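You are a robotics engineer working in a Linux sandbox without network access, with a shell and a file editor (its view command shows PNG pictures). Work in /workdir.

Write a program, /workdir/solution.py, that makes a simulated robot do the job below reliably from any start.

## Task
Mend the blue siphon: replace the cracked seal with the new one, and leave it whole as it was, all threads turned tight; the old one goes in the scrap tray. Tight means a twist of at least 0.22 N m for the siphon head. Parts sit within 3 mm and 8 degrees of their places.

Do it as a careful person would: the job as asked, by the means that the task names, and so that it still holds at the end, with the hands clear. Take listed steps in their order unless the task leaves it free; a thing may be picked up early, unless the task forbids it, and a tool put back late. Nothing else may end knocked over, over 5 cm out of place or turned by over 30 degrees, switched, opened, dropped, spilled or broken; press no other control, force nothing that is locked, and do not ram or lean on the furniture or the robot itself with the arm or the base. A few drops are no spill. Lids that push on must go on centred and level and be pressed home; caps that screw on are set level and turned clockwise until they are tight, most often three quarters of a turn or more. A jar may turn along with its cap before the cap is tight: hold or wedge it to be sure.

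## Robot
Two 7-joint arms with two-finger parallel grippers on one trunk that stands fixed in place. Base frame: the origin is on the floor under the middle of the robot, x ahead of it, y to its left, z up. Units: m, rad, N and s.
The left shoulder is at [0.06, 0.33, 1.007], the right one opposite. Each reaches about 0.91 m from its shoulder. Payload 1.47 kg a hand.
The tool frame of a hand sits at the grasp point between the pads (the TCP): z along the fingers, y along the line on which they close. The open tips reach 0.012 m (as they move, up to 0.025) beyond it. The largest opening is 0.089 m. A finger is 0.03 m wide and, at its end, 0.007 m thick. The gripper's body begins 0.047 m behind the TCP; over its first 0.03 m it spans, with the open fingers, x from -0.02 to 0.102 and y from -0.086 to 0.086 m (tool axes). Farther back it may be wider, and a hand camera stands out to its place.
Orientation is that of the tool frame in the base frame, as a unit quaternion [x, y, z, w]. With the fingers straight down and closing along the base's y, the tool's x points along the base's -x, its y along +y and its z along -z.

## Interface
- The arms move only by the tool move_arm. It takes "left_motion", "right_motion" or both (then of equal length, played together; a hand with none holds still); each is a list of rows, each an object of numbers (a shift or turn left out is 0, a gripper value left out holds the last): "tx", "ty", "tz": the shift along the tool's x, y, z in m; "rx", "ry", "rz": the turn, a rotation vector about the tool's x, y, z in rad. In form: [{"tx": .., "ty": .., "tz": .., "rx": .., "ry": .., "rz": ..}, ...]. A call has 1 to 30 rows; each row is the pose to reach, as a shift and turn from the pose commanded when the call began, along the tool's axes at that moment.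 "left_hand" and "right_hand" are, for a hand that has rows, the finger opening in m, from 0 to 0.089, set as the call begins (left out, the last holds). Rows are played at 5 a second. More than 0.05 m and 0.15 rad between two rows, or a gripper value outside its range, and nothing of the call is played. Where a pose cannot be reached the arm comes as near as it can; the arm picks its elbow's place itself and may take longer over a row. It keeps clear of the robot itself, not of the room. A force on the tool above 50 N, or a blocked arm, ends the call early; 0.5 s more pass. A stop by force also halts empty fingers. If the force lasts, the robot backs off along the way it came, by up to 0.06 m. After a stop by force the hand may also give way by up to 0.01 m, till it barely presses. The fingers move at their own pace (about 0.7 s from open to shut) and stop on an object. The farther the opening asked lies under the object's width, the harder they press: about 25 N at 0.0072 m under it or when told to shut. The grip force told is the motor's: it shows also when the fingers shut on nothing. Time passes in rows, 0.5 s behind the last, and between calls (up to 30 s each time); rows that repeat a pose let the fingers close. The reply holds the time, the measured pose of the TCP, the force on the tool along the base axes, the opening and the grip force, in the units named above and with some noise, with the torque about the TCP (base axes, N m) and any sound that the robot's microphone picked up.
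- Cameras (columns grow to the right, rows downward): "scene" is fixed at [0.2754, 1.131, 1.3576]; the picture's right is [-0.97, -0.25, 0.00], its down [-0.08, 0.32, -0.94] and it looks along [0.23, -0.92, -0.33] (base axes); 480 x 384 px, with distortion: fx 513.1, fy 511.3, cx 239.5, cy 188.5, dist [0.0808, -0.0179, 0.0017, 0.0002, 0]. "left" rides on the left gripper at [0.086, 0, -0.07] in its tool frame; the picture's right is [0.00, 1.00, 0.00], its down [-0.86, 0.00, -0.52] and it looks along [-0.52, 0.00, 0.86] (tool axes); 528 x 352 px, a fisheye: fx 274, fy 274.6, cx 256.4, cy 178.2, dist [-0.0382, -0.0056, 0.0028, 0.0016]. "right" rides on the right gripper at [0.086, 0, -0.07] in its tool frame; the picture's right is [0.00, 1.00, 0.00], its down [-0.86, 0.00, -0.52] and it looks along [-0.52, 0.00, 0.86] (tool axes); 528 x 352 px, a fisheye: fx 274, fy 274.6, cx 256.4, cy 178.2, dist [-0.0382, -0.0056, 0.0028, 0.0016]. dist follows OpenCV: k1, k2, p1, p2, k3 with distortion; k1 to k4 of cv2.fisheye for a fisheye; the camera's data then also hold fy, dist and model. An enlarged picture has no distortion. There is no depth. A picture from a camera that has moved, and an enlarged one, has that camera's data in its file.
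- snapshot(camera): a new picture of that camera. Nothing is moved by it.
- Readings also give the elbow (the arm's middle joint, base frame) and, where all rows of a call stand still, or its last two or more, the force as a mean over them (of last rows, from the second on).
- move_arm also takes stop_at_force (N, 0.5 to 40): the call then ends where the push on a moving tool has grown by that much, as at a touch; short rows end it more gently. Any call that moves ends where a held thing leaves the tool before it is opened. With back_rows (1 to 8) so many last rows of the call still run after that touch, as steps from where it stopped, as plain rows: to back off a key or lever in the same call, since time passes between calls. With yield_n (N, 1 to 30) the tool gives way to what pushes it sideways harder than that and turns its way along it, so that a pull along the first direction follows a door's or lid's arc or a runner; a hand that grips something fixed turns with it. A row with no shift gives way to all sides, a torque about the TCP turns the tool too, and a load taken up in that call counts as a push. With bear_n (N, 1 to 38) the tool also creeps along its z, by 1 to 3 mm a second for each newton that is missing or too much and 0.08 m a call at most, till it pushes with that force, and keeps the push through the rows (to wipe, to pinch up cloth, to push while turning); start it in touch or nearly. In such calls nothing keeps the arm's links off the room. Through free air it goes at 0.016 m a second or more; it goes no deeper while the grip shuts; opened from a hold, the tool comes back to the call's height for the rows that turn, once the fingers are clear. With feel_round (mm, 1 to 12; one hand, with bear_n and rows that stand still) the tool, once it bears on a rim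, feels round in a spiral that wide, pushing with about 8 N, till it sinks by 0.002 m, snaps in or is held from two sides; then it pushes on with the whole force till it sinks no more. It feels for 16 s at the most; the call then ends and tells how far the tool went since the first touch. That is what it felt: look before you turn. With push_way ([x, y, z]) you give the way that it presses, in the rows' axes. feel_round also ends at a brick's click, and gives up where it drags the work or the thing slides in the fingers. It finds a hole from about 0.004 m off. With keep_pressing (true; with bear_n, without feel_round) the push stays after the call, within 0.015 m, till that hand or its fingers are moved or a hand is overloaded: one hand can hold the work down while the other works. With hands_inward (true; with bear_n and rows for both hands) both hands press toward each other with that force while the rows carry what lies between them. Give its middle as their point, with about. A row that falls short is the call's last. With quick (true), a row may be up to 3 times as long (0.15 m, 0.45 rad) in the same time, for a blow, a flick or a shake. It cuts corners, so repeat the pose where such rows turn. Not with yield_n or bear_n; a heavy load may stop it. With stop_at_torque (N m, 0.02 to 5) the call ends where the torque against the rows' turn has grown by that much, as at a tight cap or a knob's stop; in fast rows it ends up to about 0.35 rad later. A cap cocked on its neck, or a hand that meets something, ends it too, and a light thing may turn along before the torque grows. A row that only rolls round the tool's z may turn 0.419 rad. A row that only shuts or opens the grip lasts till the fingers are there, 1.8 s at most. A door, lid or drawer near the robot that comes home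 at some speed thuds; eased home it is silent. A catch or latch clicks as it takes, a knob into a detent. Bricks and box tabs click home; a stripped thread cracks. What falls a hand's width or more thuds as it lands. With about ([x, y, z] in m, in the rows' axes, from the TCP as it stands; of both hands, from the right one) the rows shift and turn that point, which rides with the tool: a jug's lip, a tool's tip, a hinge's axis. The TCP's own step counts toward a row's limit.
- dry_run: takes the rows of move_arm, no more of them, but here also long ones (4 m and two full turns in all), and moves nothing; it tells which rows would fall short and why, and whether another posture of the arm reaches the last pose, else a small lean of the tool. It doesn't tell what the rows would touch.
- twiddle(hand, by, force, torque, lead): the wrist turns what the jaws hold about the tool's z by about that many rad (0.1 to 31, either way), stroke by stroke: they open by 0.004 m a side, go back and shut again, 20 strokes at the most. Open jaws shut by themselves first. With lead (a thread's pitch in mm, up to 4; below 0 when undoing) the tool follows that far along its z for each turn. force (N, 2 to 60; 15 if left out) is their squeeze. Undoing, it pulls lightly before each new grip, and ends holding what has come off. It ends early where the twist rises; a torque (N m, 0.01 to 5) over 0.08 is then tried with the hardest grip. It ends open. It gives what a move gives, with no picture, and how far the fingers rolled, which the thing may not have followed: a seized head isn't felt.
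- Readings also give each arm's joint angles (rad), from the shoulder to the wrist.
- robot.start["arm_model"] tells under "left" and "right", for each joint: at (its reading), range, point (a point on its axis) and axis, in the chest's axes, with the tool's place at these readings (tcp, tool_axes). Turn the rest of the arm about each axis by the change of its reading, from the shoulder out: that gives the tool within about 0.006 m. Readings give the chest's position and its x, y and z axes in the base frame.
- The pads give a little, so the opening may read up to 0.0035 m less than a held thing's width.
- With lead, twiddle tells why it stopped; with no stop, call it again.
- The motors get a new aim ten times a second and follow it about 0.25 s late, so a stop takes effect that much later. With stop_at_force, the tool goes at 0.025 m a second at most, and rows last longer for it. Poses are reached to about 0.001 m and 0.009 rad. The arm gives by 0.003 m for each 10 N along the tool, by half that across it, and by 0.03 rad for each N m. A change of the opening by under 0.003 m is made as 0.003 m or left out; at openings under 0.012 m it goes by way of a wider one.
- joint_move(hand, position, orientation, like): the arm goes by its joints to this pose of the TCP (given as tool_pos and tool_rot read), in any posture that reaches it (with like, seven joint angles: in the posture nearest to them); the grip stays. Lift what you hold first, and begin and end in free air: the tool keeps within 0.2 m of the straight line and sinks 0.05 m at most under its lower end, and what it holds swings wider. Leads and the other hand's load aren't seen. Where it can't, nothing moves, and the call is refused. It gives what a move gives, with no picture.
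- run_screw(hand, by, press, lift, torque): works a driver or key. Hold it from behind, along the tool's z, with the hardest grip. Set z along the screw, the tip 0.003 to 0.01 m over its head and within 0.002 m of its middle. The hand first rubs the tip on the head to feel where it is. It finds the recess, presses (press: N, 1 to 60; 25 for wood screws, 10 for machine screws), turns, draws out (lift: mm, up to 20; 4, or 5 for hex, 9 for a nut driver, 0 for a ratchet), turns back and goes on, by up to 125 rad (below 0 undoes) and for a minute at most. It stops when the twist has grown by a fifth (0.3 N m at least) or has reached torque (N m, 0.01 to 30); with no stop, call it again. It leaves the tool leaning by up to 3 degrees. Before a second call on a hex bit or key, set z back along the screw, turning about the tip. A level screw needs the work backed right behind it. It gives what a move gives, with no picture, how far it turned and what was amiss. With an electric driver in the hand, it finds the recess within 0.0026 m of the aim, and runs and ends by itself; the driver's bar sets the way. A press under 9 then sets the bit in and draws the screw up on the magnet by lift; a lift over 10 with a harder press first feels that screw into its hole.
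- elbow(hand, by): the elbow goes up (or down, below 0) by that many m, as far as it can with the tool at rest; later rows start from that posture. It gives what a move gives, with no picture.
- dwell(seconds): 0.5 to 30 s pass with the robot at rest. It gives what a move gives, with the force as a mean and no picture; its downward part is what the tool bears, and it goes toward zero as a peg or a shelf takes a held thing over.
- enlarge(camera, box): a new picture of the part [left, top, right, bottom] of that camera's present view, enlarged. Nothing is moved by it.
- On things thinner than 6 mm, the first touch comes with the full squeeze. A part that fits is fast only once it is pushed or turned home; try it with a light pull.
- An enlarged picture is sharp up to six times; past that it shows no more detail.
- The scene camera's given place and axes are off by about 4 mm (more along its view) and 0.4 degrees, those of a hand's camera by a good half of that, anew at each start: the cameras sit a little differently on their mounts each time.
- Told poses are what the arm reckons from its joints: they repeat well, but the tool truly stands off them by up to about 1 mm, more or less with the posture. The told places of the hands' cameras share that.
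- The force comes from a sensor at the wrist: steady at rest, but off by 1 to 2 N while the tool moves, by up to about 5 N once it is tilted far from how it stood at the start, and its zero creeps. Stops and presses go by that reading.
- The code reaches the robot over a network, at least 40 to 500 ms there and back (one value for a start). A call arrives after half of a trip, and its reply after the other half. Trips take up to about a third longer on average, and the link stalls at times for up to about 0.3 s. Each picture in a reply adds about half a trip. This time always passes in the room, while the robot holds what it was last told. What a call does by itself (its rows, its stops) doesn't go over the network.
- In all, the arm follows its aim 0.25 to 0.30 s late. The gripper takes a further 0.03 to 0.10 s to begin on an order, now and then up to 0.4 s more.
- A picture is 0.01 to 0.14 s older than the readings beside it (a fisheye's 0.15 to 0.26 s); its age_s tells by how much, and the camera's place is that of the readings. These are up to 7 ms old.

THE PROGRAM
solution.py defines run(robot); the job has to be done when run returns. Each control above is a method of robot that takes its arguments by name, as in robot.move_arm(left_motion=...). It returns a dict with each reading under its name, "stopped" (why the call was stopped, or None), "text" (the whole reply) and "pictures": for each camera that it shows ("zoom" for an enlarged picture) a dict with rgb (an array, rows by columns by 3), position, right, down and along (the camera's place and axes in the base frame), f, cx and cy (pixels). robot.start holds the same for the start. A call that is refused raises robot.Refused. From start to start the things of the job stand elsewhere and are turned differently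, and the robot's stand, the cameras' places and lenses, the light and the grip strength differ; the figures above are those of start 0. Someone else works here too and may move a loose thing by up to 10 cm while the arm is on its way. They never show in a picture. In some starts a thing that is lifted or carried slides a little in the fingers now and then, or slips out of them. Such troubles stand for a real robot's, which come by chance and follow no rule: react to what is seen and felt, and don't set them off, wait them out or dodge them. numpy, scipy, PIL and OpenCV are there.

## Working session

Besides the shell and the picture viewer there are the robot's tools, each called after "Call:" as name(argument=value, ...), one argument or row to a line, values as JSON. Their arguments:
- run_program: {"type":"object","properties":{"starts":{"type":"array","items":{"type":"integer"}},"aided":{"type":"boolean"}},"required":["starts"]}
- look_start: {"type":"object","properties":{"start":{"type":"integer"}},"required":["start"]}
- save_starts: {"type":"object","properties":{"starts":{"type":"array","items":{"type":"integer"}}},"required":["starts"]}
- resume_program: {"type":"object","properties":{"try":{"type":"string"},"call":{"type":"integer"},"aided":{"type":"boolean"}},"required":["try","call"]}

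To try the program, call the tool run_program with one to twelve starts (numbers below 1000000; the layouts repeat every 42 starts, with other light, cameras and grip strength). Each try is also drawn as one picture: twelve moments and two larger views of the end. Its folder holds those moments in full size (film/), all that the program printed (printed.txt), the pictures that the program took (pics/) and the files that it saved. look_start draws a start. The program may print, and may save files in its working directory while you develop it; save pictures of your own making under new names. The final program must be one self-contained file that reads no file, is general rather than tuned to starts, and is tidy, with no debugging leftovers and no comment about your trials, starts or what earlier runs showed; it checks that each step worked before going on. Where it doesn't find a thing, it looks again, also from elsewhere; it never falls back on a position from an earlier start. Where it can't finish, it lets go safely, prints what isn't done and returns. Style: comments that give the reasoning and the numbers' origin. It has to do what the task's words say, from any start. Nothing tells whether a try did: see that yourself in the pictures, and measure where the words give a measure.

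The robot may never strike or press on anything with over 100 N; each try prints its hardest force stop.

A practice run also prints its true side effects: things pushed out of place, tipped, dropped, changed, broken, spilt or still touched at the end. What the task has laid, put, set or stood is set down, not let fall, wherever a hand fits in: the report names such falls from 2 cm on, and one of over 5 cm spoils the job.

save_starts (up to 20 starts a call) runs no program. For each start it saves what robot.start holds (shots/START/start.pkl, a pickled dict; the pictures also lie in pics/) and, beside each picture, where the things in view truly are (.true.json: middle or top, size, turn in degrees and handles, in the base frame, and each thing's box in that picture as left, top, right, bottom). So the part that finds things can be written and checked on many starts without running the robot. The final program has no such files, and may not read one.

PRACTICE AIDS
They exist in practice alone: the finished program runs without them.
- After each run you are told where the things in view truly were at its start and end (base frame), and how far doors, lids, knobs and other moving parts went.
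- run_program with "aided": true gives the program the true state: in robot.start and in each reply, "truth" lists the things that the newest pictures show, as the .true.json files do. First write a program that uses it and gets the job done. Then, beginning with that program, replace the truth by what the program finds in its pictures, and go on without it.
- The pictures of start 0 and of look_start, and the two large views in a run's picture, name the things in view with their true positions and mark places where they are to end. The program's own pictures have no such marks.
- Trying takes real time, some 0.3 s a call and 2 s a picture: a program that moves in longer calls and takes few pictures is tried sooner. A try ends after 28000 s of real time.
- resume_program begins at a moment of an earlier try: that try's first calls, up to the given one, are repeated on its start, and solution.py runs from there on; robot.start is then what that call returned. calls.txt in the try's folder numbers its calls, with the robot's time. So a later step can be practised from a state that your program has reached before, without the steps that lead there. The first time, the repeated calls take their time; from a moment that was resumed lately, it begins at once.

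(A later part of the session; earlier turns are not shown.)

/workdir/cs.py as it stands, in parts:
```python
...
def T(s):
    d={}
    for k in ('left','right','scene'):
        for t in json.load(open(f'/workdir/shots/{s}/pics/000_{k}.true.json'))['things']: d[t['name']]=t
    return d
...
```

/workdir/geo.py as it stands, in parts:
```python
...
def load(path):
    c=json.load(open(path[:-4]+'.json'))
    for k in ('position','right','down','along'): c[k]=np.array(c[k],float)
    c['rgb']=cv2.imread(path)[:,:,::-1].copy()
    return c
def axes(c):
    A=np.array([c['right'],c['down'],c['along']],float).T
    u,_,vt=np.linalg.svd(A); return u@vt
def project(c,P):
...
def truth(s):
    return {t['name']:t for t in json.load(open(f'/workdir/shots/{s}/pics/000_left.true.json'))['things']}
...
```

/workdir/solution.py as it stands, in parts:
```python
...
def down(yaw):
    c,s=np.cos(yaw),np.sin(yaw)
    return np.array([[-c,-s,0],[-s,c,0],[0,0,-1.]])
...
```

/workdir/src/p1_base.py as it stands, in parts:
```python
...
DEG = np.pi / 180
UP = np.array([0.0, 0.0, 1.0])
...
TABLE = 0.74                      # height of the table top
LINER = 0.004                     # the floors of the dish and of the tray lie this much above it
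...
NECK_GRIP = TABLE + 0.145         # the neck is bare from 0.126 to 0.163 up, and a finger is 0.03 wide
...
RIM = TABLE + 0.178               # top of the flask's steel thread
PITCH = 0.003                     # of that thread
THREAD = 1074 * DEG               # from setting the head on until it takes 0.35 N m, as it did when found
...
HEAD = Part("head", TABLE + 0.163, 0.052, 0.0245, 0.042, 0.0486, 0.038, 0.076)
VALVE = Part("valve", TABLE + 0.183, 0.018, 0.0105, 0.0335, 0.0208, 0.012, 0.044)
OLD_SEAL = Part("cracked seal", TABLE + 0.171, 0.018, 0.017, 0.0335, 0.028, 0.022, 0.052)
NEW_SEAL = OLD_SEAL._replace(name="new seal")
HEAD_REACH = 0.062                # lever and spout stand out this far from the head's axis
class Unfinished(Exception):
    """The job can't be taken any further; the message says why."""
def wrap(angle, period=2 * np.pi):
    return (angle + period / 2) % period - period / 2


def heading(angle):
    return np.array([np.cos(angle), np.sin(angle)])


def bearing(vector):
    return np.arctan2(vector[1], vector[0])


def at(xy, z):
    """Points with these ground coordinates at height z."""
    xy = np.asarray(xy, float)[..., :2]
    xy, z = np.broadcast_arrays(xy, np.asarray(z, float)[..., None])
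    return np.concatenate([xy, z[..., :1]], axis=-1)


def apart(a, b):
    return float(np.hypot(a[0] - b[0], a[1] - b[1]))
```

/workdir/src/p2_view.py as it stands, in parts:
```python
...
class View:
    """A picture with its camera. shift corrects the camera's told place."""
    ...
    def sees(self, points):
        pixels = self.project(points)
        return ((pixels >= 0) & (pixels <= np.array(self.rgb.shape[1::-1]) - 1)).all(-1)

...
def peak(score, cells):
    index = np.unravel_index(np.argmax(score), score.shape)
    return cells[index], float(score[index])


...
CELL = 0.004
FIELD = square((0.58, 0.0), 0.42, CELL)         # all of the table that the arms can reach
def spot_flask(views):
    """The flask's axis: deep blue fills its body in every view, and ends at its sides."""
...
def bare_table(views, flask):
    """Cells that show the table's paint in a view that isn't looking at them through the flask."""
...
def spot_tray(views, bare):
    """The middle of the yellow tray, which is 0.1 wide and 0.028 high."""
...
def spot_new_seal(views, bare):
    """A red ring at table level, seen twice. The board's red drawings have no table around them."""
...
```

View /workdir/my/m.png

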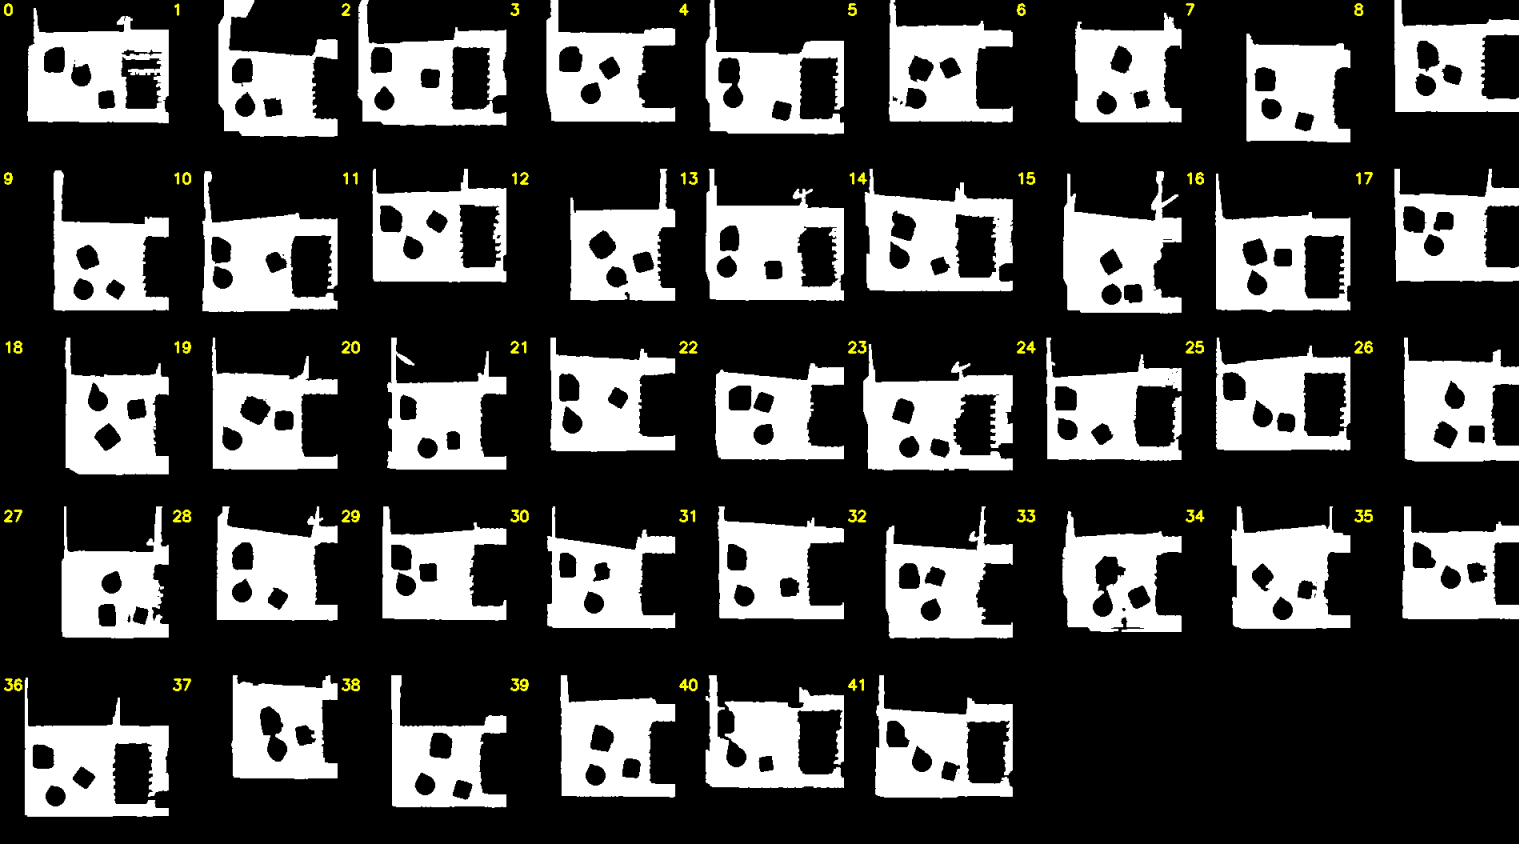

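```bash
cd /workdir/src && cat > p4_arm.py <<'E'
# ---------------------------------------------------------------------------------------------------------
# The arms
# ---------------------------------------------------------------------------------------------------------
# A pose of the TCP. At tilt 0 the fingers point down and the hand's camera looks along the bearing yaw;
# tilt leans the hand about the line on which the fingers close, so that a round part stays upright in them.
# At tilt -90 degrees the fingers are level and point along yaw, with the camera underneath.
# yaw is not wrapped, because the last joint has only one turn: it says which way round the wrist is wound.
Pose = namedtuple("Pose", "pos yaw tilt")

CAMERA = np.array([0.086, 0.0, -0.07])      # in the tool frame
ARM_SPAN = 0.648                            # shoulder to wrist at full stretch, by robot.start["arm_model"]
WRIST_BACK, WRIST_SIDE = 0.247, 0.076       # the wrist lies so far behind the TCP and beside the tool's axis
ROW_TURN = 0.14                             # the rows' limit is 0.15 rad


def tool_axes(yaw, tilt=0.0):
    c, s = np.cos(yaw), np.sin(yaw)
    return np.array([[-c, -s, 0], [-s, c, 0], [0, 0, -1.0]]) @ Rotation.from_rotvec([0, tilt, 0]).as_matrix()


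def raised(pose, by):
    return pose._replace(pos=pose.pos + by * UP)


def between(a, b, share):
    return Pose(*(x + (y - x) * share for x, y in zip(a, b)))


def tip_length(opening):
    """How far the finger tips reach beyond the TCP: they swing on links of 0.055, so 0.012 to 0.025."""
    return np.sqrt(0.055**2 - (opening / 2 - 0.009)**2) - 0.030


class Arm:
    """One arm, driven by poses in the base frame.

    Rows count from the pose last commanded, which no reply tells. So that pose is reckoned here (aim_pos,
    aim_axes), and drawn toward the measured one after each free move: the next move then makes up for
    what friction and rounding have left over.
    """

    def __init__(self, robot, side):
        self.robot, self.side = robot, side
        self.sign = 1 if side == "left" else -1
        self.shoulder = np.array([0.06, 0.33 * self.sign, 1.007])
        self.read(robot.start)
        self.aim_pos, self.aim_axes = self.pos, self.axes
        self.opening = self.width
        self.pose = Pose(self.pos, self.wound(self.pos, self.measured_yaw(0.0)), 0.0)
        self.load = None            # the part in the fingers
        self.camera_error = None    # tool frame; known once the camera has seen a thing from two sides

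    def read(self, reply):
        self.pos = np.array(reply[self.side + "_tool_pos"], float)
        self.axes = Rotation.from_quat(reply[self.side + "_tool_rot"]).as_matrix()
        self.force = np.array(reply.get(self.side + "_mean force", reply[self.side + "_contact_force"]), float)
        self.torque = np.array(reply[self.side + "_ft_torque"], float)
        self.width = reply[self.side + "_grip_width"]

    def measured_yaw(self, near):
        return near + wrap(np.arctan2(-self.axes[0, 1], self.axes[1, 1]) - near)

    # What the arm can do ---------------------------------------------------------------------------------

    def yaw_range(self, pos, margin=20 * DEG):
        """The last joint stops where the camera comes round between the hand and the shoulder."""
        middle = bearing(pos - self.shoulder) + self.sign * np.pi
        return middle - np.pi + margin, middle + np.pi - margin

    def wound(self, pos, yaw):
        """The same yaw, as the wrist has to be wound for it."""
        middle = np.mean(self.yaw_range(pos))
        return middle + wrap(yaw - middle)

    def slack(self, pose):
        """How much farther the arm could stretch."""
        along = tool_axes(pose.yaw, pose.tilt)[:, 2]
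        way = pose.pos - WRIST_BACK * along - self.shoulder
        lengthwise = way @ along
        return ARM_SPAN - np.hypot(lengthwise, np.linalg.norm(way - lengthwise * along) - WRIST_SIDE)

    def within_reach(self, pose):
        """The pose, drawn in toward the shoulder as far as the arm needs."""
        inward = at(heading(bearing(self.shoulder - pose.pos)), 0.0)
        for _ in range(3):
            pose = pose._replace(pos=pose.pos + inward * max(0.0, 0.006 - self.slack(pose)))
        return pose

    # Moving ----------------------------------------------------------------------------------------------

    def play(self, poses, opening=None, **options):
        """One call of move_arm through these poses. Returns why it stopped early, or None."""
        rows = [np.r_[self.aim_axes.T @ (pose.pos - self.aim_pos),
                      Rotation.from_matrix(self.aim_axes.T @ tool_axes(pose.yaw, pose.tilt)).as_rotvec()]
                for pose in poses]
        options[self.side + "_motion"] = [dict(zip(("tx", "ty", "tz", "rx", "ry", "rz"), map(float, row)))
                                          for row in rows]
        if opening is not None:
            options[self.side + "_hand"] = self.opening = float(opening)
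        reply = self.robot.move_arm(**options)
        self.read(reply)
        first, last = self.pose, poses[-1]
        stopped = reply["stopped"]
        if stopped or np.linalg.norm(self.pos - last.pos) > 0.008:
            yaw = self.measured_yaw((first.yaw + last.yaw) / 2)
            tilt = np.arctan2(self.axes[2, 0], -self.axes[2, 2])
            self.pose, self.aim_pos, self.aim_axes = Pose(self.pos, yaw, tilt), self.pos, self.axes
            return stopped or "the arm fell short"
        self.pose, self.aim_pos, self.aim_axes = last, last.pos, tool_axes(last.yaw, last.tilt)
        return None

    def go(self, goal, step=0.035, free=True, opening=None, **options):
        """Go straight to a pose. free: nothing pushes on the tool, so its reading shows the aim's error."""
        start = self.pose
        turn = np.hypot(goal.yaw - start.yaw, goal.tilt - start.tilt)
        count = int(np.ceil(max(np.linalg.norm(goal.pos - start.pos) / step, turn / ROW_TURN, 1e-9)))
        poses = [self.within_reach(between(start, goal, i / count)) for i in range(1, count)] + [goal]
        # 20 rows turn by less than half a turn, beyond which a rotation vector is ambiguous.
        size = int(np.ceil(count / np.ceil(count / (20 if turn > 2.8 else 30))))
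        for first in range(0, count, size):
            stopped = self.play(poses[first:first + size], opening if first == 0 else None, **options)
            if stopped:
                return stopped
        if free:
            self.aim_pos = self.aim_pos + 0.6 * (self.pos - self.aim_pos)
            error = Rotation.from_matrix(self.axes @ self.aim_axes.T).as_rotvec()
            self.aim_axes = Rotation.from_rotvec(0.4 * error).as_matrix() @ self.aim_axes
        return None

    def fingers(self, opening, rows=4):
        """Set the opening with the arm at rest; the fingers need up to 1.1 s, four rows and the pause after."""
        still = [dict(tx=0.0)] * rows
        self.read(self.robot.move_arm(**{self.side + "_motion": still, self.side + "_hand": float(opening)}))
        self.opening = opening

    def feel(self):
        """The force on the tool, as a mean at rest."""
        self.read(self.robot.move_arm(**{self.side + "_motion": [dict(tx=0.0)] * 3}))
        return self.force

    # Looking ---------------------------------------------------------------------------------------------

    def camera_shift(self):
        return np.zeros(3) if self.camera_error is None else self.axes @ self.camera_error

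    def snapshot(self):
        return View(self.robot.snapshot(camera=self.side)["pictures"][self.side], self.camera_shift())

    def close_up(self, point, radius):
        """An enlarged picture of a ball about this point, or None where the camera doesn't face it."""
        lens = dict(self.robot.start["pictures"][self.side])
        # The camera looks 31 degrees inward from the fingers' direction.
        mount = np.array([[0, -0.856, -0.517], [1, 0, 0], [0, -0.517, 0.856]])
        lens["position"] = self.pos + self.axes @ CAMERA
        lens["right"], lens["down"], lens["along"] = (self.axes @ mount).T
        view = View(lens)
        if not view.sees(point):
            return None
        half = max(lens["f"] * radius / np.linalg.norm(point - view.position), 40)
        size = np.array(view.rgb.shape[1::-1])
        box = np.r_[np.maximum(view.project(point) - half, 0), np.minimum(view.project(point) + half, size)]
        reply = self.robot.enlarge(camera=self.side, box=[float(edge) for edge in box])
        return View(reply["pictures"]["zoom"], self.camera_shift())


# ---------------------------------------------------------------------------------------------------------
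# Room for the hand
# ---------------------------------------------------------------------------------------------------------
Column = namedtuple("Column", "xy radius bottom top")

# Balls (x, y, z, radius in the tool frame) that cover the camera with its strut, the body and the wrist.
BODY_BALLS = [(*CAMERA, 0.026), (0.06, 0, -0.105, 0.02), (-0.045, 0, -0.13, 0.028), (0, 0, -0.2, 0.05),
              (0, 0, -0.25, 0.05)] + [(0, y, z, 0.042) for y in (-0.018, 0.018) for z in (-0.1, -0.15)]


def hand_balls(opening, load=None, tips=True):
    """Balls that cover the hand and its load; without tips, only what lies behind the fingers."""
    balls = BODY_BALLS + [(0, side * (opening / 2 + 0.022), -0.06, 0.022) for side in (-1, 1)]
    if tips:
        for side in (-1, 1):
            balls.append((0, side * (opening / 2 + 0.012), -0.015, 0.017))
            balls += [(x, side * (opening / 2 + 0.005), tip_length(opening) - 0.008, 0.008) for x in (-0.008, 0.008)]
        if load is HEAD:
            balls += [(0, 0, 0.016, 0.031)] + [(x, 0, z, 0.018) for x in (-0.045, 0.045) for z in (-0.02, 0.005)]
        elif load:
            balls.append((0, 0, load.grip - load.radius, load.radius))
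    return np.array(balls, float)


def clearance(poses, balls, columns, board):
    """For each pose, the least gap between the balls and the columns or the instruction board."""
    centres = np.array([pose.pos + balls[:, :3] @ tool_axes(pose.yaw, pose.tilt).T for pose in poses])
    # The board's foot runs across the table at x = board; it leans back by more than 25 degrees.
    gaps = (board - centres[..., 0]) * np.cos(25 * DEG) + (centres[..., 2] - TABLE) * np.sin(25 * DEG)
    for column in columns:
        beside = np.linalg.norm(centres[..., :2] - column.xy, axis=-1) - column.radius
        over = np.maximum(centres[..., 2] - column.top, column.bottom - centres[..., 2])
        outside = np.hypot(np.maximum(beside, 0), np.maximum(over, 0))
        gaps = np.minimum(gaps, outside + np.minimum(np.maximum(beside, over), 0))
    return (gaps - balls[:, 3]).min(axis=1)


E
cd /workdir && python3 - <<'E'
from geo import *
st=start(0);c=st['pictures']['left']
R=Rot.from_quat(st['left_tool_rot']).as_matrix()
print(R.T@np.array([c['right'],c['down'],c['along']]).T, R.T@(np.array(c['position'])-st['left_tool_pos']))
st=start(7);c=st['pictures']['right']
R=Rot.from_quat(st['right_tool_rot']).as_matrix()
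print(R.T@np.array([c['right'],c['down'],c['along']]).T, R.T@(np.array(c['position'])-st['right_tool_pos']))
import glob
for f in ['runs/009_start5/pics/145_zoom.png','runs/010_start5/pics/172_zoom.png']:
    c=load(f);print({k:v for k,v in c.items() if k!='rgb'})
print([ (s,np.round(start(s)['left_tool_pos'],2).tolist(),np.round(start(s)['right_tool_pos'],2).tolist()) for s in (1,2,3,4)])
E
grep -n enlarge runs/010_start5/calls.txt | head -3
```

```text
[[-1.79999840e-03 -8.55998088e-01 -5.17000166e-01]
 [ 9.99998400e-01 -1.81199809e-03 -4.34000166e-04]
 [-5.00000000e-04 -5.17000000e-01  8.56000000e-01]] [ 0.08569863  0.0007714  -0.0701    ]
[[ 1.49999900e-03 -8.55499289e-01 -5.17699365e-01]
 [ 9.99999000e-01  1.21099929e-03  8.35399365e-04]
 [ 0.00000000e+00 -5.17700000e-01  8.55500000e-01]] [ 0.08469903 -0.0005694  -0.0701    ]
{'position': array([0.5158, 0.1478, 1.0545]), 'right': array([ 1.0e+00,  9.0e-04, -1.1e-03]), 'down': array([ 0.0013, -0.8556,  0.5176]), 'along': array([-5.000e-04, -5.176e-01, -8.556e-01]), 'f': 1281.0, 'cx': 270.7, 'cy': 188.5, 'age_s': 0.201}
{'position': array([0.5163, 0.1482, 1.0604]), 'right': array([ 1.    , -0.0034,  0.0044]), 'down': array([-0.0052, -0.8553,  0.518 ]), 'along': array([ 0.002 , -0.518 , -0.8553]), 'f': 837.4, 'cx': 274.5, 'cy': 152.4, 'age_s': 0.2}
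[(1, [0.36, 0.15, 1.15], [0.36, -0.14, 1.2]), (2, [0.36, 0.29, 1.14], [0.39, -0.06, 1.21]), (3, [0.36, 0.15, 1.12], [0.37, -0.13, 1.14]), (4, [0.34, 0.19, 1.21], [0.39, -0.05, 1.12])]
12:12 20.9 s enlarge
16:16 26.8 s enlarge
100:100 153.5 s enlarge
```

```bash
cd /workdir && python3 - <<'E'
from geo import *
o=[]
for s in range(42):
    st=start(s)
    for h in ('left','right'):
        c=st['pictures'][h]
        R=Rot.from_quat(st[h+'_tool_rot']).as_matrix()
        M=R.T@axes({k:np.array(c[k]) for k in ('right','down','along')})
        M0=np.array([[0, -0.856, -0.517], [1, 0, 0], [0, -0.517, 0.856]])
        o.append(np.r_[R.T@(np.array(c['position'])-st[h+'_tool_pos'])*1000,Rot.from_matrix(M@M0.T).as_rotvec()*1000,c['f'],c['cx'],c['cy']])
o=np.array(o);np.set_printoptions(precision=2,suppress=True,linewidth=150)
print(o.mean(0),o.std(0),o.min(0),o.max(0),sep='\n');print(o[:6])
E
```

```text
[ 85.44   0.04 -70.18  -0.06  -0.27  -0.15 274.   256.4  178.2 ]
[0.61 0.59 0.2  1.03 1.14 0.97 0.   0.   0.  ]
[ 84.5   -1.1  -70.7   -2.39  -3.3   -2.26 274.   256.4  178.2 ]
[ 86.8    1.1  -69.4    2.93   2.28   2.37 274.   256.4  178.2 ]
[[ 85.7    0.77 -70.1   -0.53  -0.     1.79 274.   256.4  178.2 ]
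 [ 85.8    0.6  -70.3   -0.98  -1.08   0.81 274.   256.4  178.2 ]
 [ 85.14   0.37 -70.03   0.64  -0.7    0.33 274.   256.4  178.2 ]
 [ 85.     0.43 -70.4   -0.51   0.72  -0.58 274.   256.4  178.2 ]
 [ 86.14   0.84 -69.93   0.8   -1.11  -0.12 274.   256.4  178.2 ]
 [ 86.4    0.33 -70.3   -0.07  -1.17  -0.99 274.   256.4  178.2 ]]
```

```bash
cd /workdir/src && cat > p3_fine.py <<'E'
E
cat > p5_job.py <<'E'
# ---------------------------------------------------------------------------------------------------------
# The job
# ---------------------------------------------------------------------------------------------------------
# Where a part stands. on is "flask", "dish", "tray" or "table"; yaw is the spout's bearing, for the head.
Place = namedtuple("Place", "xy foot on yaw", defaults=(0.0,))

HOVER = 0.04            # the hand stops this far above a grip or a set-down, to look
# Where a thing lies in the tool frame when it is measured: 13 degrees off straight below the camera, which is
# as near as the picture's edge allows. A wrong height then shifts the result by under a quarter of itself.
SIGHT = np.array([0.055, 0.0, 0.065])


def grip_pose(part, place, yaw, tilt):
    """The pose that has the part's axis between the finger tips, their lower corner at the usual height."""
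    reach = tip_length(part.width)
    tips = at(place.xy, place.foot + part.grip - reach + 0.015 * abs(np.sin(tilt)))
    return Pose(tips - reach * tool_axes(yaw, tilt)[:, 2], yaw, tilt)


class Job:
    def __init__(self, robot):
        self.robot = robot
        self.arms = [Arm(robot, "left"), Arm(robot, "right")]
        self.flask = self.tray = self.dish = None
        self.bare = None            # the cells of FIELD where nothing stands
        self.board = None
        self.places = {}            # by part; a part in a hand has none

    # The scene -------------------------------------------------------------------------------------------

    def survey(self):
        views = [View(picture) for picture in self.robot.start["pictures"].values()]
        self.flask = spot_flask(views)
        self.bare = bare_table(views, self.flask)
        self.tray = spot_tray(views, self.bare)
        self.dish = spot_new_seal(views, self.bare)
        near = np.abs(FIELD[0, :, 1] - self.flask[1]) < 0.12
        self.board = np.median(np.where(self.bare, FIELD[..., 0], 0).max(axis=0)[near]) - 0.01
        self.places = {part: Place(self.flask, part.seat, "flask") for part in (OLD_SEAL, VALVE, HEAD)}
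        self.places[NEW_SEAL] = Place(self.dish, TABLE + LINER, "dish")

    def set_flask(self, xy):
        self.flask = xy
        for part, place in self.places.items():
            if place.on == "flask":
                self.places[part] = place._replace(xy=xy)

    def columns(self, *skipped):
        """What the hands have to keep clear of."""
        things = [("table", Column(np.zeros(2), 2.0, 0.0, TABLE)),
                  ("tray", Column(self.tray, 0.071, TABLE, TABLE + 0.028)),
                  ("dish", Column(self.dish, 0.061, TABLE, TABLE + 0.012))]
        things += [("flask", Column(self.flask, radius, TABLE, top))
                   for radius, top in ((0.044, TABLE + 0.1), (0.033, TABLE + 0.117), (0.022, RIM))]
        for part, place in self.places.items():
            if part is HEAD:
                things.append((part, Column(place.xy, 0.026, place.foot, place.foot + 0.07)))
                things.append((part, Column(place.xy, HEAD_REACH, place.foot + 0.02, place.foot + 0.07)))
            else:
                things.append((part, Column(place.xy, part.radius, place.foot, place.foot + 0.025)))
        return [column for name, column in things if name not in skipped]

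    # Getting about ---------------------------------------------------------------------------------------

    def travel(self, arm, goal):
        """Go to a pose: straight if the way is clear, else up, across and down, no higher than needed."""
        balls, columns, start = hand_balls(arm.opening, arm.load), self.columns(), arm.pose
        for level in min(start.pos[2], goal.pos[2]) + np.arange(0, 0.4, 0.01):
            corners = [arm.within_reach(raised(pose, level - pose.pos[2])) if level > pose.pos[2] + 0.004 else pose
                       for pose in (start, goal)]
            way = [arm.within_reach(between(*corners, share)) for share in np.linspace(0, 1, 30)]
            if clearance(way, balls, columns, self.board).min() > 0.015:
                break
        for leg in [corner for corner in corners if corner is not start and corner is not goal] + [goal]:
            stopped = arm.go(leg, step=0.025 if arm.load else 0.04)
            if stopped:
                raise Unfinished(f"the {arm.side} arm was stopped on its way: {stopped}")

    def park(self, arm):
        """Out of the other hand's way, with the camera toward the work."""
        pos = np.array([0.31, 0.40 * arm.sign, 1.15])
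        if apart(arm.pose.pos, pos) > 0.01:
            self.travel(arm, Pose(pos, arm.wound(pos, -55 * DEG * arm.sign), 0.0))

    def other(self, arm):
        return self.arms[arm is self.arms[0]]

    def stance(self, arm, part, place, tilt, yaws=None):
        """(cost, pose) of the best yaw at which this arm can have the part at this place, or None."""
        if yaws is None:
            yaws = np.arange(*arm.yaw_range(at(place.xy, 0)), 10 * DEG)
        poses = [grip_pose(part, place, yaw, tilt) for yaw in yaws]
        touched = [part, place.on, "table"] + ([OLD_SEAL, NEW_SEAL, VALVE] if place.on == "flask" else [])
        gap = np.minimum(clearance(poses, hand_balls(part.gape, tips=False), self.columns(part), self.board),
                         clearance(poses, hand_balls(part.gape, part), self.columns(*touched), self.board))
        slack = np.array([min(arm.slack(pose), arm.slack(raised(pose, HOVER))) for pose in poses])
        # A centimetre less room or reach than is comfortable weighs as much as a whole turn of the wrist.
        cost = (100 * np.maximum(0.03 - gap, 0) + 100 * np.maximum(0.02 - slack, 0)
                + np.abs(np.array(yaws) - arm.pose.yaw) / (2 * np.pi))
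        cost[(gap < 0.003) | (slack < 0.006)] = np.inf
        best = np.argmin(cost)
        return (cost[best], poses[best]) if np.isfinite(cost[best]) else None

    def choose_hand(self, part, goal):
        """The arm and the pose to take the part with, such that it can also be set down at goal."""
        options = []
        for arm in self.arms:
            for tilt in np.array([0, 4, -4, 8, -8, 12, -12, 16, -16]) * DEG:
                ends = [self.stance(arm, part, place, tilt) for place in (self.places[part], goal) if place]
                if all(ends):
                    options.append((sum(end[0] for end in ends) + abs(tilt) / (4 * DEG), arm, ends[0][1]))
        if not options:
            raise Unfinished(f"neither hand has the reach and the room to move the {part.name}")
        return min(options, key=lambda option: option[0])[1:]

    def free_spot(self, arm, part, tilt):
        """A place on the table with room all round, where this arm can set the part down."""
        room = cv2.distanceTransform(self.bare.astype(np.uint8), cv2.DIST_L2, 5) * CELL
        for column in self.columns("table", part):
            room = np.minimum(room, np.linalg.norm(FIELD - column.xy, axis=-1) - column.radius)
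        # Room counts up to 0.1; among equals the shorter way from the flask wins.
        score = np.minimum(room, 0.1) - 0.1 * np.linalg.norm(FIELD - self.flask, axis=-1)
        score[room < part.gape / 2 + 0.015] = -1
        options = []
        while len(options) < 6 and score.max() > -1:
            xy, best = peak(score, FIELD)
            score[np.linalg.norm(FIELD - xy, axis=-1) < 0.02] = -1
            stance = self.stance(arm, part, Place(xy, TABLE, "table"), tilt)
            if stance:
                options.append((stance[0] - 100 * best, Place(xy, TABLE, "table")))
        if not options:
            raise Unfinished(f"there is no free spot on the table for the {part.name}")
        return min(options, key=lambda option: option[0])[1]

    # Measuring -------------------------------------------------------------------------------------------

    def look_poses(self, arm, point):
        """The poses that have the point on the line of SIGHT, from as near as there is room."""
        balls, columns = hand_balls(arm.opening, arm.load), self.columns()
        for distance in (1.0, 1.4, 1.8, 2.2):
            sight = CAMERA + distance * (SIGHT - CAMERA)
            poses = [Pose(point - tool_axes(yaw) @ sight, yaw, 0.0)
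                     for yaw in np.arange(*arm.yaw_range(point, 28 * DEG), 10 * DEG)]
            gaps = clearance(poses, balls, columns, self.board)
            poses = [pose for pose, gap in zip(poses, gaps) if gap > 0.012 and arm.slack(pose) > 0.006]
            if len(poses) > 4:
                return poses
        return poses

    def measure(self, arm, kind, guess, z, yaw):
        """Where the feature of this kind is, near guess and at height z: (xy, bearing), or None."""
        poses = self.look_poses(arm, at(guess, z))
        if not poses:
            return None
        chosen = [min(poses, key=lambda pose: abs(pose.yaw - yaw))]
        if arm.camera_error is None:
            pairs = [(a, b) for a in poses for b in poses]
            chosen = max(pairs, key=lambda pair: abs(wrap(pair[0].yaw - pair[1].yaw)) - 0.1 * abs(pair[1].yaw - yaw))
        for pose in chosen:
            self.travel(arm, pose)
            found = self.see(arm, kind, guess, z, "top")
        if arm.camera_error is None:
            arm.camera_error = np.zeros(3)
        return found

    def locate(self, arm, part, yaw):
        """Bring the part's place up to date."""
        for _ in range(4):
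            place = self.places[part]
            found = self.measure(arm, part, place.xy, place.foot + part.top, yaw)
            if found is None:
                raise Unfinished(f"lost the {part.name}")
            self.places[part] = place._replace(xy=found[0], yaw=found[1])
            if place.on == "flask":
                self.set_flask(found[0])
            if apart(found[0], place.xy) < 0.012:
                break
        return self.places[part]

    # Taking and setting down -----------------------------------------------------------------------------

    def descend(self, arm, pose):
        """From the hover down round a part, with open fingers. False if they met something."""
        stopped = (arm.go(raised(pose, HOVER / 2), step=0.005, stop_at_force=6)
                   or arm.go(pose, step=0.005, stop_at_force=6))
        if stopped:
            arm.go(raised(pose, HOVER), step=0.01)
        return not stopped

    def take(self, arm, part, pose):
        self.park(self.other(arm))
        if arm.opening != part.gape:
            arm.fingers(part.gape)
        place = self.locate(arm, part, pose.yaw)
        stance = self.stance(arm, part, place, pose.tilt, self.head_yaws(arm, place) if part is HEAD else None)
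        if not stance:
            return False
        pose = stance[1]
        self.travel(arm, raised(pose, HOVER))
        found = self.see(arm, part, place.xy, place.foot + part.top, "hover")
        if found is None or apart(found[0], place.xy) > 0.004 or not self.descend(arm, pose):
            return False
        arm.fingers(part.squeeze)
        if abs(arm.width - part.width) > 0.004:
            arm.fingers(part.gape)
            arm.go(raised(pose, HOVER), step=0.01)
            return False
        self.see(arm, part, place.xy, place.foot + part.top, "gripped")
        arm.load = part
        del self.places[part]
        arm.go(raised(pose, 0.012), step=0.003, free=False)
        arm.go(raised(pose, HOVER), step=0.01)
        self.see(arm, part, place.xy, place.foot + part.top + HOVER, "lifted")
        return True

    def put(self, arm, place, yaws=None):
        part, tilt = arm.load, arm.pose.tilt
        stance = self.stance(arm, part, place, tilt, yaws)
        if not stance:
            raise Unfinished(f"the {part.name} can't be brought to the {place.on}")
        pose = stance[1]
        if place.on == "flask":
            below = [p for p, where in self.places.items() if where.on == "flask"]
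            kind = max(below, key=lambda p: p.seat) if below else "neck"
            found = self.measure(arm, kind, self.flask, kind.seat + kind.top if below else RIM, pose.yaw)
            self.set_flask(found[0])
            place = place._replace(xy=found[0])
            pose = grip_pose(part, place, pose.yaw, tilt)
        hover = 0.045 if part is HEAD else HOVER
        self.travel(arm, raised(pose, hover + (0.01 if part is HEAD else 0)))
        self.see(arm, part, place.xy, place.foot + part.top + hover, "carried")
        arm.go(raised(pose, 0.025), step=0.005, stop_at_force=4) or arm.go(raised(pose, 0.011), step=0.005, stop_at_force=4)
        stopped = arm.go(raised(pose, -0.004), step=0.001, free=False, stop_at_force=3)
        print("   put", part.name, "on", place.on, "stopped", bool(stopped), "short by %.1f" % (1000 * (arm.pos[2] - pose.pos[2])), "xy err", ((arm.pos - pose.pos) * 1000)[:2].round(1), arm.feel())
        arm.fingers(part.gape if part is HEAD else part.width + 0.016)
        arm.load = None
        arm.go(raised(pose, 0.065 if part is HEAD else HOVER), step=0.01)
        self.places[part] = place
        self.see(arm, part, place.xy, place.foot + part.top, "left")

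    def move(self, part, goal):
        for _ in range(4):
            arm, pose = self.choose_hand(part, goal)
            if self.take(arm, part, pose):
                self.put(arm, goal or self.free_spot(arm, part, pose.tilt))
                return
        raise Unfinished(f"the {part.name} could not be taken")

    # The thread ------------------------------------------------------------------------------------------

    def head_yaws(self, arm, place):
        """The yaws at which the fingers pass between lever and spout, lowest first."""
        low, high = arm.yaw_range(at(place.xy, 0), 12 * DEG)
        return np.arange(low + (place.yaw - low) % np.pi, high, np.pi)

    def neck_pose(self, yaw, back=0.0):
        # 0.003 short of the axis, the camera under the hand stays 0.005 off the flask's body.
        return Pose(at(self.flask - (0.003 + back) * heading(yaw), NECK_GRIP), yaw, -90 * DEG)

    def holding_yaw(self, holder):
        """The bearing along which the holder reaches for the neck: from its own side, clear of the rest."""
        straight = bearing(at(self.flask, 0) - holder.shoulder)
        options = []
        for swing in np.arange(30, 91, 5) * DEG:
            yaw = holder.wound(at(self.flask, 0), straight - holder.sign * swing)
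            way = [self.neck_pose(yaw, back) for back in np.arange(0, 0.13, 0.02)]
            gap = clearance(way, hand_balls(0.075), self.columns("flask", "table", HEAD, VALVE, *[
                seal for seal in (OLD_SEAL, NEW_SEAL) if self.places[seal].on == "flask"]), self.board).min()
            if gap > 0 and holder.slack(way[0]) > 0.01:
                options.append((100 * max(0.015 - gap, 0) + 100 * max(0.05 - holder.slack(way[0]), 0)
                                + abs(swing - 55 * DEG) + 3 * max(abs(wrap(yaw)) - 75 * DEG, 0), yaw))
        if not options:
            raise Unfinished("there is no way to the flask's neck for the holding hand")
        return min(options)[1]

    def hold_flask(self, holder, turner):
        self.park(holder)
        if turner.opening != HEAD.gape:
            turner.fingers(HEAD.gape)
        self.locate(turner, HEAD, turner.pose.yaw)
        yaw = self.holding_yaw(holder)
        holder.go(raised(self.neck_pose(yaw, 0.2), 0.08), opening=0.075)
        holder.go(self.neck_pose(yaw, 0.09))
        self.locate(turner, HEAD, turner.pose.yaw)
        holder.go(self.neck_pose(yaw, 0.07))
        holder.go(self.neck_pose(yaw), step=0.005, stop_at_force=5)
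        holder.fingers(0.03)
        return self.locate(turner, HEAD, turner.pose.yaw)

    def let_flask_go(self, holder):
        yaw = holder.pose.yaw
        holder.fingers(0.075)
        holder.go(self.neck_pose(yaw, 0.09), step=0.02)
        holder.go(raised(self.neck_pose(yaw, 0.2), 0.08))
        pos = np.array([0.31, 0.40 * holder.sign, 1.15])
        holder.go(Pose(pos, holder.wound(pos, -55 * DEG * holder.sign), 0.0))

    def grip_head(self, turner, yaw):
        pose = grip_pose(HEAD, self.places[HEAD], yaw, 0.0)
        turner.go(raised(pose, 0.06)._replace(yaw=turner.pose.yaw))
        turner.go(raised(pose, 0.06))
        self.descend(turner, pose)
        turner.fingers(HEAD.squeeze)

    def stroke(self, turner, turn, **options):
        """Turn the head (anticlockwise above 0), following the thread."""
        start = turner.pose
        stopped = turner.go(Pose(start.pos + UP * PITCH * turn / (2 * np.pi), start.yaw + turn, 0.0),
                            free=False, **options)
        done = turner.pose.yaw - start.yaw
        place = self.places[HEAD]
        self.places[HEAD] = place._replace(foot=place.foot + PITCH * done / (2 * np.pi), yaw=place.yaw + done)
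        return done, stopped

    def leave_head(self, turner):
        turner.fingers(HEAD.gape)
        turner.go(raised(turner.pose, 0.06), step=0.02)

    def take_head_off(self, turner, holder):
        place = self.hold_flask(holder, turner)
        self.first_yaw = place.yaw
        high = turner.yaw_range(at(self.flask, 0), 12 * DEG)[1]
        turned = 0.0
        while True:
            self.grip_head(turner, self.head_yaws(turner, self.places[HEAD])[0])
            turned += self.stroke(turner, min(high - turner.pose.yaw, max(THREAD + 45 * DEG - turned, 60 * DEG)))[0]
            if turned > THREAD + 20 * DEG:
                seated = turner.pose
                if not turner.go(raised(seated, 0.005), step=0.001, free=False, stop_at_force=4):
                    break
                turner.go(seated, free=False)
            if turned > 2 * THREAD:
                raise Unfinished("the head doesn't come off")
            self.leave_head(turner)
        self.let_flask_go(holder)
        turner.load = HEAD
        place = self.places.pop(HEAD)
        self.see(turner, HEAD, place.xy, place.foot + HEAD.top, "gripped")
        turner.go(raised(turner.pose, 0.045), step=0.005)
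        spot = self.free_spot(turner, HEAD, 0.0)
        yaw = turner.pose.yaw
        self.put(turner, spot)
        self.places[HEAD] = spot._replace(yaw=place.yaw + turner.pose.yaw - yaw)

    def put_head_on(self, turner, holder):
        for _ in range(4):
            if self.take(turner, HEAD, turner.pose._replace(tilt=0.0)):
                break
        spout = self.head_seen_yaw - turner.pose.yaw
        goal = Place(self.flask, HEAD.seat + 3 * PITCH, "flask", self.first_yaw + THREAD)
        low, high = turner.yaw_range(at(self.flask, 0), 8 * DEG)
        yaw = turner.wound(at(self.flask, 0), goal.yaw - spout)
        self.put(turner, goal, [np.clip(yaw, low, high)])
        self.hold_flask(holder, turner)
        low = turner.yaw_range(at(self.flask, 0), 12 * DEG)[0]
        turned = 0.0
        while True:
            self.grip_head(turner, self.head_yaws(turner, self.places[HEAD])[-1])
            turner.go(raised(turner.pose, -0.0005), free=False)
            done, stopped = self.stroke(turner, -min(turner.pose.yaw - low, THREAD - turned), stop_at_torque=0.3)
            turned -= done
            print("   turned %.0f" % (turned / DEG), turner.torque, stopped)
            if stopped or turned > THREAD - DEG:
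                break
            self.leave_head(turner)
        self.leave_head(turner)
        self.let_flask_go(holder)
        self.locate(turner, HEAD, turner.pose.yaw)

    def mend(self):
        self.survey()
        turner, holder = sorted(self.arms, key=lambda arm: apart(arm.shoulder, self.flask))
        self.take_head_off(turner, holder)
        self.move(VALVE, None)
        self.move(OLD_SEAL, Place(self.tray, TABLE + LINER, "tray"))
        self.move(NEW_SEAL, Place(self.flask, NEW_SEAL.seat, "flask"))
        self.move(VALVE, Place(self.flask, VALVE.seat, "flask"))
        self.put_head_on(turner, holder)
        for arm in self.arms:
            self.park(arm)


def run(robot):
    Job(robot).mend()
E
cat > hooks_v1.py <<'E'


# ======== practice only ========
import json
np.set_printoptions(precision=4, suppress=True, linewidth=220)
TRUE_NAME = {"head": "siphon head", "valve": "brass valve", "cracked seal": "cracked seal", "new seal": "new seal", "neck": "siphon flask"}
class Spy:
    def __init__(s, r):
        s._r = r; s.start = r.start; s.truth = {}; s.n = 0; s.log = open("moves.txt", "w"); s.looks = []; s._note(r.start)
    def _note(s, rep):
        for t in rep.get("truth", []): s.truth[t["name"]] = t
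    def __getattr__(s, name):
        f = getattr(s._r, name)
        def g(**kw):
            rep = f(**kw); s.n += 1; s._note(rep); s.fresh = [t["name"] for t in rep.get("truth", [])]
            if name == "move_arm":
                h = "left" if "left_motion" in kw else "right"
                R = Rotation.from_quat(rep[h + "_tool_rot"]).as_matrix()
                extra = [k for k in rep if "joints allow" not in k and not k.startswith(('left_', 'right_', 'chest', 'time', 'stopped', 'text', 'truth', 'pictures', 'arm_model'))]
                line = f"{s.n} t{rep['time']} {h[0]} n{len(kw[h+'_motion'])} {rep[h+'_tool_pos']} yaw {np.degrees(np.arctan2(-R[0,1],R[1,1])):.1f} tilt {np.degrees(np.arctan2(R[2,0],-R[2,2])):.1f} F{rep[h+'_contact_force']} T{rep[h+'_ft_torque']} w{rep[h+'_grip_width']} {rep[h+'_gripper_force']} q{rep[h+'_joint angles']} el{rep[h+'_elbow']} {(rep['stopped'] or '')[:80]} {[(k, rep[k]) for k in extra]}"
                s.log.write(line + "\n"); s.log.flush()
                if extra or (rep["stopped"] and "stop_at_force" not in kw): print("  !", s.n, h, (rep["stopped"] or "")[:150], [(k, rep[k]) for k in extra])
            return rep
        return g

def see(self, arm, kind, guess, z, tag):
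    name = getattr(kind, "name", kind)
    view = arm.close_up(at(guess, z), 0.075 if kind is HEAD else 0.032)
    r = self.robot
    n = r.n
    fresh = TRUE_NAME[name] in r.fresh
    if not fresh:
        r.snapshot(camera=arm.side); r.snapshot(camera="scene")
    t = r.truth.get(TRUE_NAME[name])
    rel = None if view is None else (arm.axes.T @ (np.array(view.picture["position"]) - arm.pos)).tolist()
    r.looks.append(dict(call=n, side=arm.side, kind=name, tag=tag, guess=list(map(float, guess)), z=float(z), truth=t, flask=r.truth["siphon flask"], pos=arm.pos.tolist(), axes=arm.axes.tolist(), width=arm.width, rel=rel, cam=None if view is None else list(map(float, view.picture["position"]))))
    json.dump(r.looks, open("looks.json", "w"))
    xy = np.array(t["centre"][:2])
    intool = arm.axes.T @ (np.array(t["centre"]) - arm.pos)
    print(n, arm.side[0], name, tag, "yaw %.0f tilt %.0f" % (arm.pose.yaw / DEG, arm.pose.tilt / DEG), t["centre"], "y", t["yaw"], "t", t.get("tilt"), "off", ((xy - guess) * 1000).round(0), "" if fresh else "NOT IN VIEW", *(("intool", (intool * 1000).round(1), "w", arm.width) if tag in ("gripped", "lifted", "carried") else ()), "fl", r.truth["siphon flask"]["yaw"])
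    if kind is HEAD and tag == "top": self.head_seen_yaw = t["yaw"] * DEG
    return xy, t["yaw"] * DEG
Job.see = see

def run(robot):
    try:
        Job(Spy(robot)).mend()
    except Unfinished as e:
        print("UNFINISHED", e)
E
cd /workdir && cat > build.sh <<'E'
cd /workdir && cat src/p1_base.py src/p2_view.py src/p3_fine.py src/p4_arm.py src/p5_job.py ${1:+src/$1} > solution.py && python3 -c "import ast;ast.parse(open('/workdir/solution.py').read())"
E
sh build.sh hooks_v1.py && cat > t2.py <<'E'
# planner check on all layouts (no robot)
exec(open('solution.py').read())
from cs import T,cams
import pickle,time
class Fake:
    def __init__(s,n): s.start=pickle.load(open(f'shots/{n}/start.pkl','rb'))
for s in range(42):
    t0=time.time()
    j=Job(Fake(s));j.survey();t=T(s);j.set_flask(np.array(t['siphon flask']['centre'][:2]))
    turner, holder = sorted(j.arms, key=lambda arm: apart(arm.shoulder, j.flask))
    out=[s,turner.side[0],'b%.2f'%j.board]
    try:
        out+=['hold %.0f'%(wrap(j.holding_yaw(holder))/DEG),'look',len(j.look_poses(turner,at(j.flask,.955)))]
        j.places.pop(HEAD);sp=j.free_spot(turner,HEAD,0);j.places[HEAD]=sp;out+=[sp.xy.round(2)]
        for part,goal in ((VALVE,None),(OLD_SEAL,Place(j.tray,.744,'tray')),(NEW_SEAL,Place(j.flask,NEW_SEAL.seat,'flask')),(VALVE,Place(j.flask,VALVE.seat,'flask'))):
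            arm,pose=j.choose_hand(part,goal);pl=j.places[part];lp=j.look_poses(arm,at(pl.xy,pl.foot+part.top));j.places.pop(part)
            goal=goal or j.free_spot(arm,part,pose.tilt);j.places[part]=goal
            out+=[f'{arm.side[0]}{pose.tilt/DEG:.0f}/{len(lp)}']+([goal.xy.round(2)] if goal.on=='table' else [])
    except Unfinished as e: out.append(e)
    print(*out,'%.1fs'%(time.time()-t0))
E
python3 t2.py
```

```text
0 l b0.83 hold 72 look 23 [0.49 0.1 ] l0/25 [0.56 0.21] l0/27 r0/31 l0/17 0.9s
1 l b0.99 hold 72 look 31 [ 0.61 -0.1 ] r0/31 [ 0.4  -0.23] r0/31 r0/23 r0/31 0.8s
2 l b0.77 hold 80 look 31 [0.47 0.05] l0/31 [0.59 0.1 ] l0/31 l0/31 l0/9 0.7s
3 r b0.83 hold -76 look 31 [ 0.49 -0.14] l0/31 [0.54 0.14] l0/31 r0/31 l0/22 0.7s
4 l b0.73 hold 76 look 31 [ 0.57 -0.01] l0/31 [0.42 0.04] l0/31 l0/31 l0/18 0.7s
5 l b0.86 hold 76 look 31 [ 0.5  -0.09] l0/31 [0.74 0.14] l0/31 r0/31 l0/20 0.8s
6 r b0.84 hold -72 look 31 [0.62 0.02] l0/31 [ 0.56 -0.12] r0/31 r0/31 r0/13 0.8s
7 r b0.77 hold -72 look 31 [ 0.55 -0.16] l0/31 [0.36 0.03] r0/31 l0/31 r0/17 0.7s
8 l b0.86 hold 72 look 31 [ 0.51 -0.16] l0/31 [0.5  0.14] l4/31 r0/17 r0/15 0.8s
9 l b0.72 hold 76 look 31 [ 0.54 -0.17] l0/31 [0.66 0.08] l0/31 r0/27 l0/23 0.8s
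10 l b0.73 hold 81 look 31 [0.39 0.02] r0/31 [ 0.66 -0.01] l0/31 r0/31 r0/26 0.8s
11 l b0.87 hold 75 look 31 [ 0.54 -0.09] l0/31 [0.52 0.16] l0/31 r-4/17 l0/22 0.8s
12 r b0.79 hold -79 look 31 [0.44 0.01] l0/31 [ 0.41 -0.25] l0/31 r0/31 l0/12 0.8s
13 l b0.81 hold 78 look 31 [ 0.65 -0.02] l0/31 [0.42 0.06] l0/31 r0/31 l0/17 0.8s
14 l b0.85 hold 94 look 31 [0.47 0.24] l0/31 [0.46 0.06] l0/31 l0/31 l0/18 0.7s
15 r b0.75 hold -81 look 31 [0.42 0.06] l0/31 [0.64 0.07] l0/31 l0/14 l0/31 0.7s
16 l b0.75 hold 76 look 31 [ 0.39 -0.1 ] l0/31 [0.47 0.17] r0/31 l0/31 l0/18 0.7s
17 l b0.86 hold 76 look 22 [ 0.54 -0.13] l0/24 [0.52 0.1 ] l4/25 r4/9 l0/21 0.7s
18 r b0.80 hold -73 look 16 [0.58 0.02] r-4/17 [ 0.42 -0.26] r0/19 r0/31 r-4/31 0.7s
19 l b0.81 hold 75 look 31 [ 0.44 -0.04] l0/31 [0.73 0.12] l0/31 r0/31 l0/19 0.7s
20 r b0.77 hold -72 look 31 [ 0.64 -0.12] r0/31 [0.41 0.08] r0/31 l0/25 r0/14 0.7s
21 l b0.90 hold 75 look 31 [ 0.54 -0.05] l0/31 [ 0.66 -0.01] l0/31 r0/31 l0/21 0.8s
22 r b0.80 hold -73 look 31 [0.5  0.12] l0/31 [ 0.5  -0.16] l0/31 r0/24 l0/17 0.8s
23 l b0.77 hold 77 look 31 [ 0.64 -0.04] l0/31 [0.5  0.22] l0/31 l0/25 l0/17 0.8s
24 l b0.80 hold 100 look 31 [ 0.66 -0.01] l0/31 [0.45 0.08] l0/31 l0/27 l0/17 0.8s
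25 l b0.88 hold 63 look 27 [0.54 0.15] l0/29 [ 0.49 -0.02] l-4/31 l0/12 l0/19 1.1s
26 r b0.87 hold -75 look 17 [0.64 0.05] r0/19 [ 0.75 -0.22] r0/20 r0/31 r0/10 0.9s
27 r b0.77 hold -75 look 31 [0.65 0.01] r0/31 [ 0.68 -0.26] r0/31 r0/31 r0/23 0.7s
28 l b0.88 hold 67 look 31 [ 0.65 -0.05] l0/31 [ 0.49 -0.01] l8/31 l0/19 l0/17 1.2s
29 l b0.85 hold 72 look 31 [ 0.53 -0.13] l0/31 [0.5  0.02] l4/31 l0/6 l0/16 0.8s
30 r b0.81 hold -72 look 31 [ 0.5  -0.16] l0/31 [0.48 0.12] l0/31 r0/28 r0/16 0.7s
31 l b0.91 hold 75 look 31 [ 0.64 -0.02] r0/26 [ 0.51 -0.06] l-4/31 r0/25 r0/17 1.0s
32 r b0.79 hold -74 look 31 [ 0.45 -0.16] l0/31 [0.43 0.11] l0/31 r0/31 l0/21 0.7s
33 r b0.85 hold -74 look 31 [0.59 0.08] l0/31 [0.72 0.09] r0/31 r0/31 l0/7 0.8s
34 r b0.88 hold -74 look 31 [0.49 0.06] r0/31 [ 0.74 -0.14] l0/31 r0/31 r0/21 0.8s
35 r b0.86 hold -75 look 24 [0.55 0.04] r0/25 [ 0.52 -0.15] l8/9 r0/17 r0/22 0.7s
36 l b0.74 hold 84 look 31 [0.64 0.04] l0/31 [ 0.37 -0.08] l0/31 l0/31 l0/31 0.7s
37 r b0.94 hold -74 look 31 [0.58 0.01] r0/31 [ 0.56 -0.25] r8/31 r0/31 r0/23 0.8s
38 r b0.74 hold -76 look 31 [0.59 0.06] r0/31 [ 0.56 -0.22] r0/31 r0/31 r0/31 0.7s
39 r b0.86 hold -74 look 31 [0.59 0.07] l0/31 [0.46 0.08] r0/31 r0/31 r0/14 0.9s
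40 l b0.86 hold 90 look 31 [0.69 0.  ] l0/31 [0.51 0.2 ] l0/31 l0/27 l0/19 0.9s
41 l b0.81 hold 91 look 31 [0.5  0.16] l0/31 [ 0.64 -0.06] l0/31 l0/25 l0/5 0.9s
```

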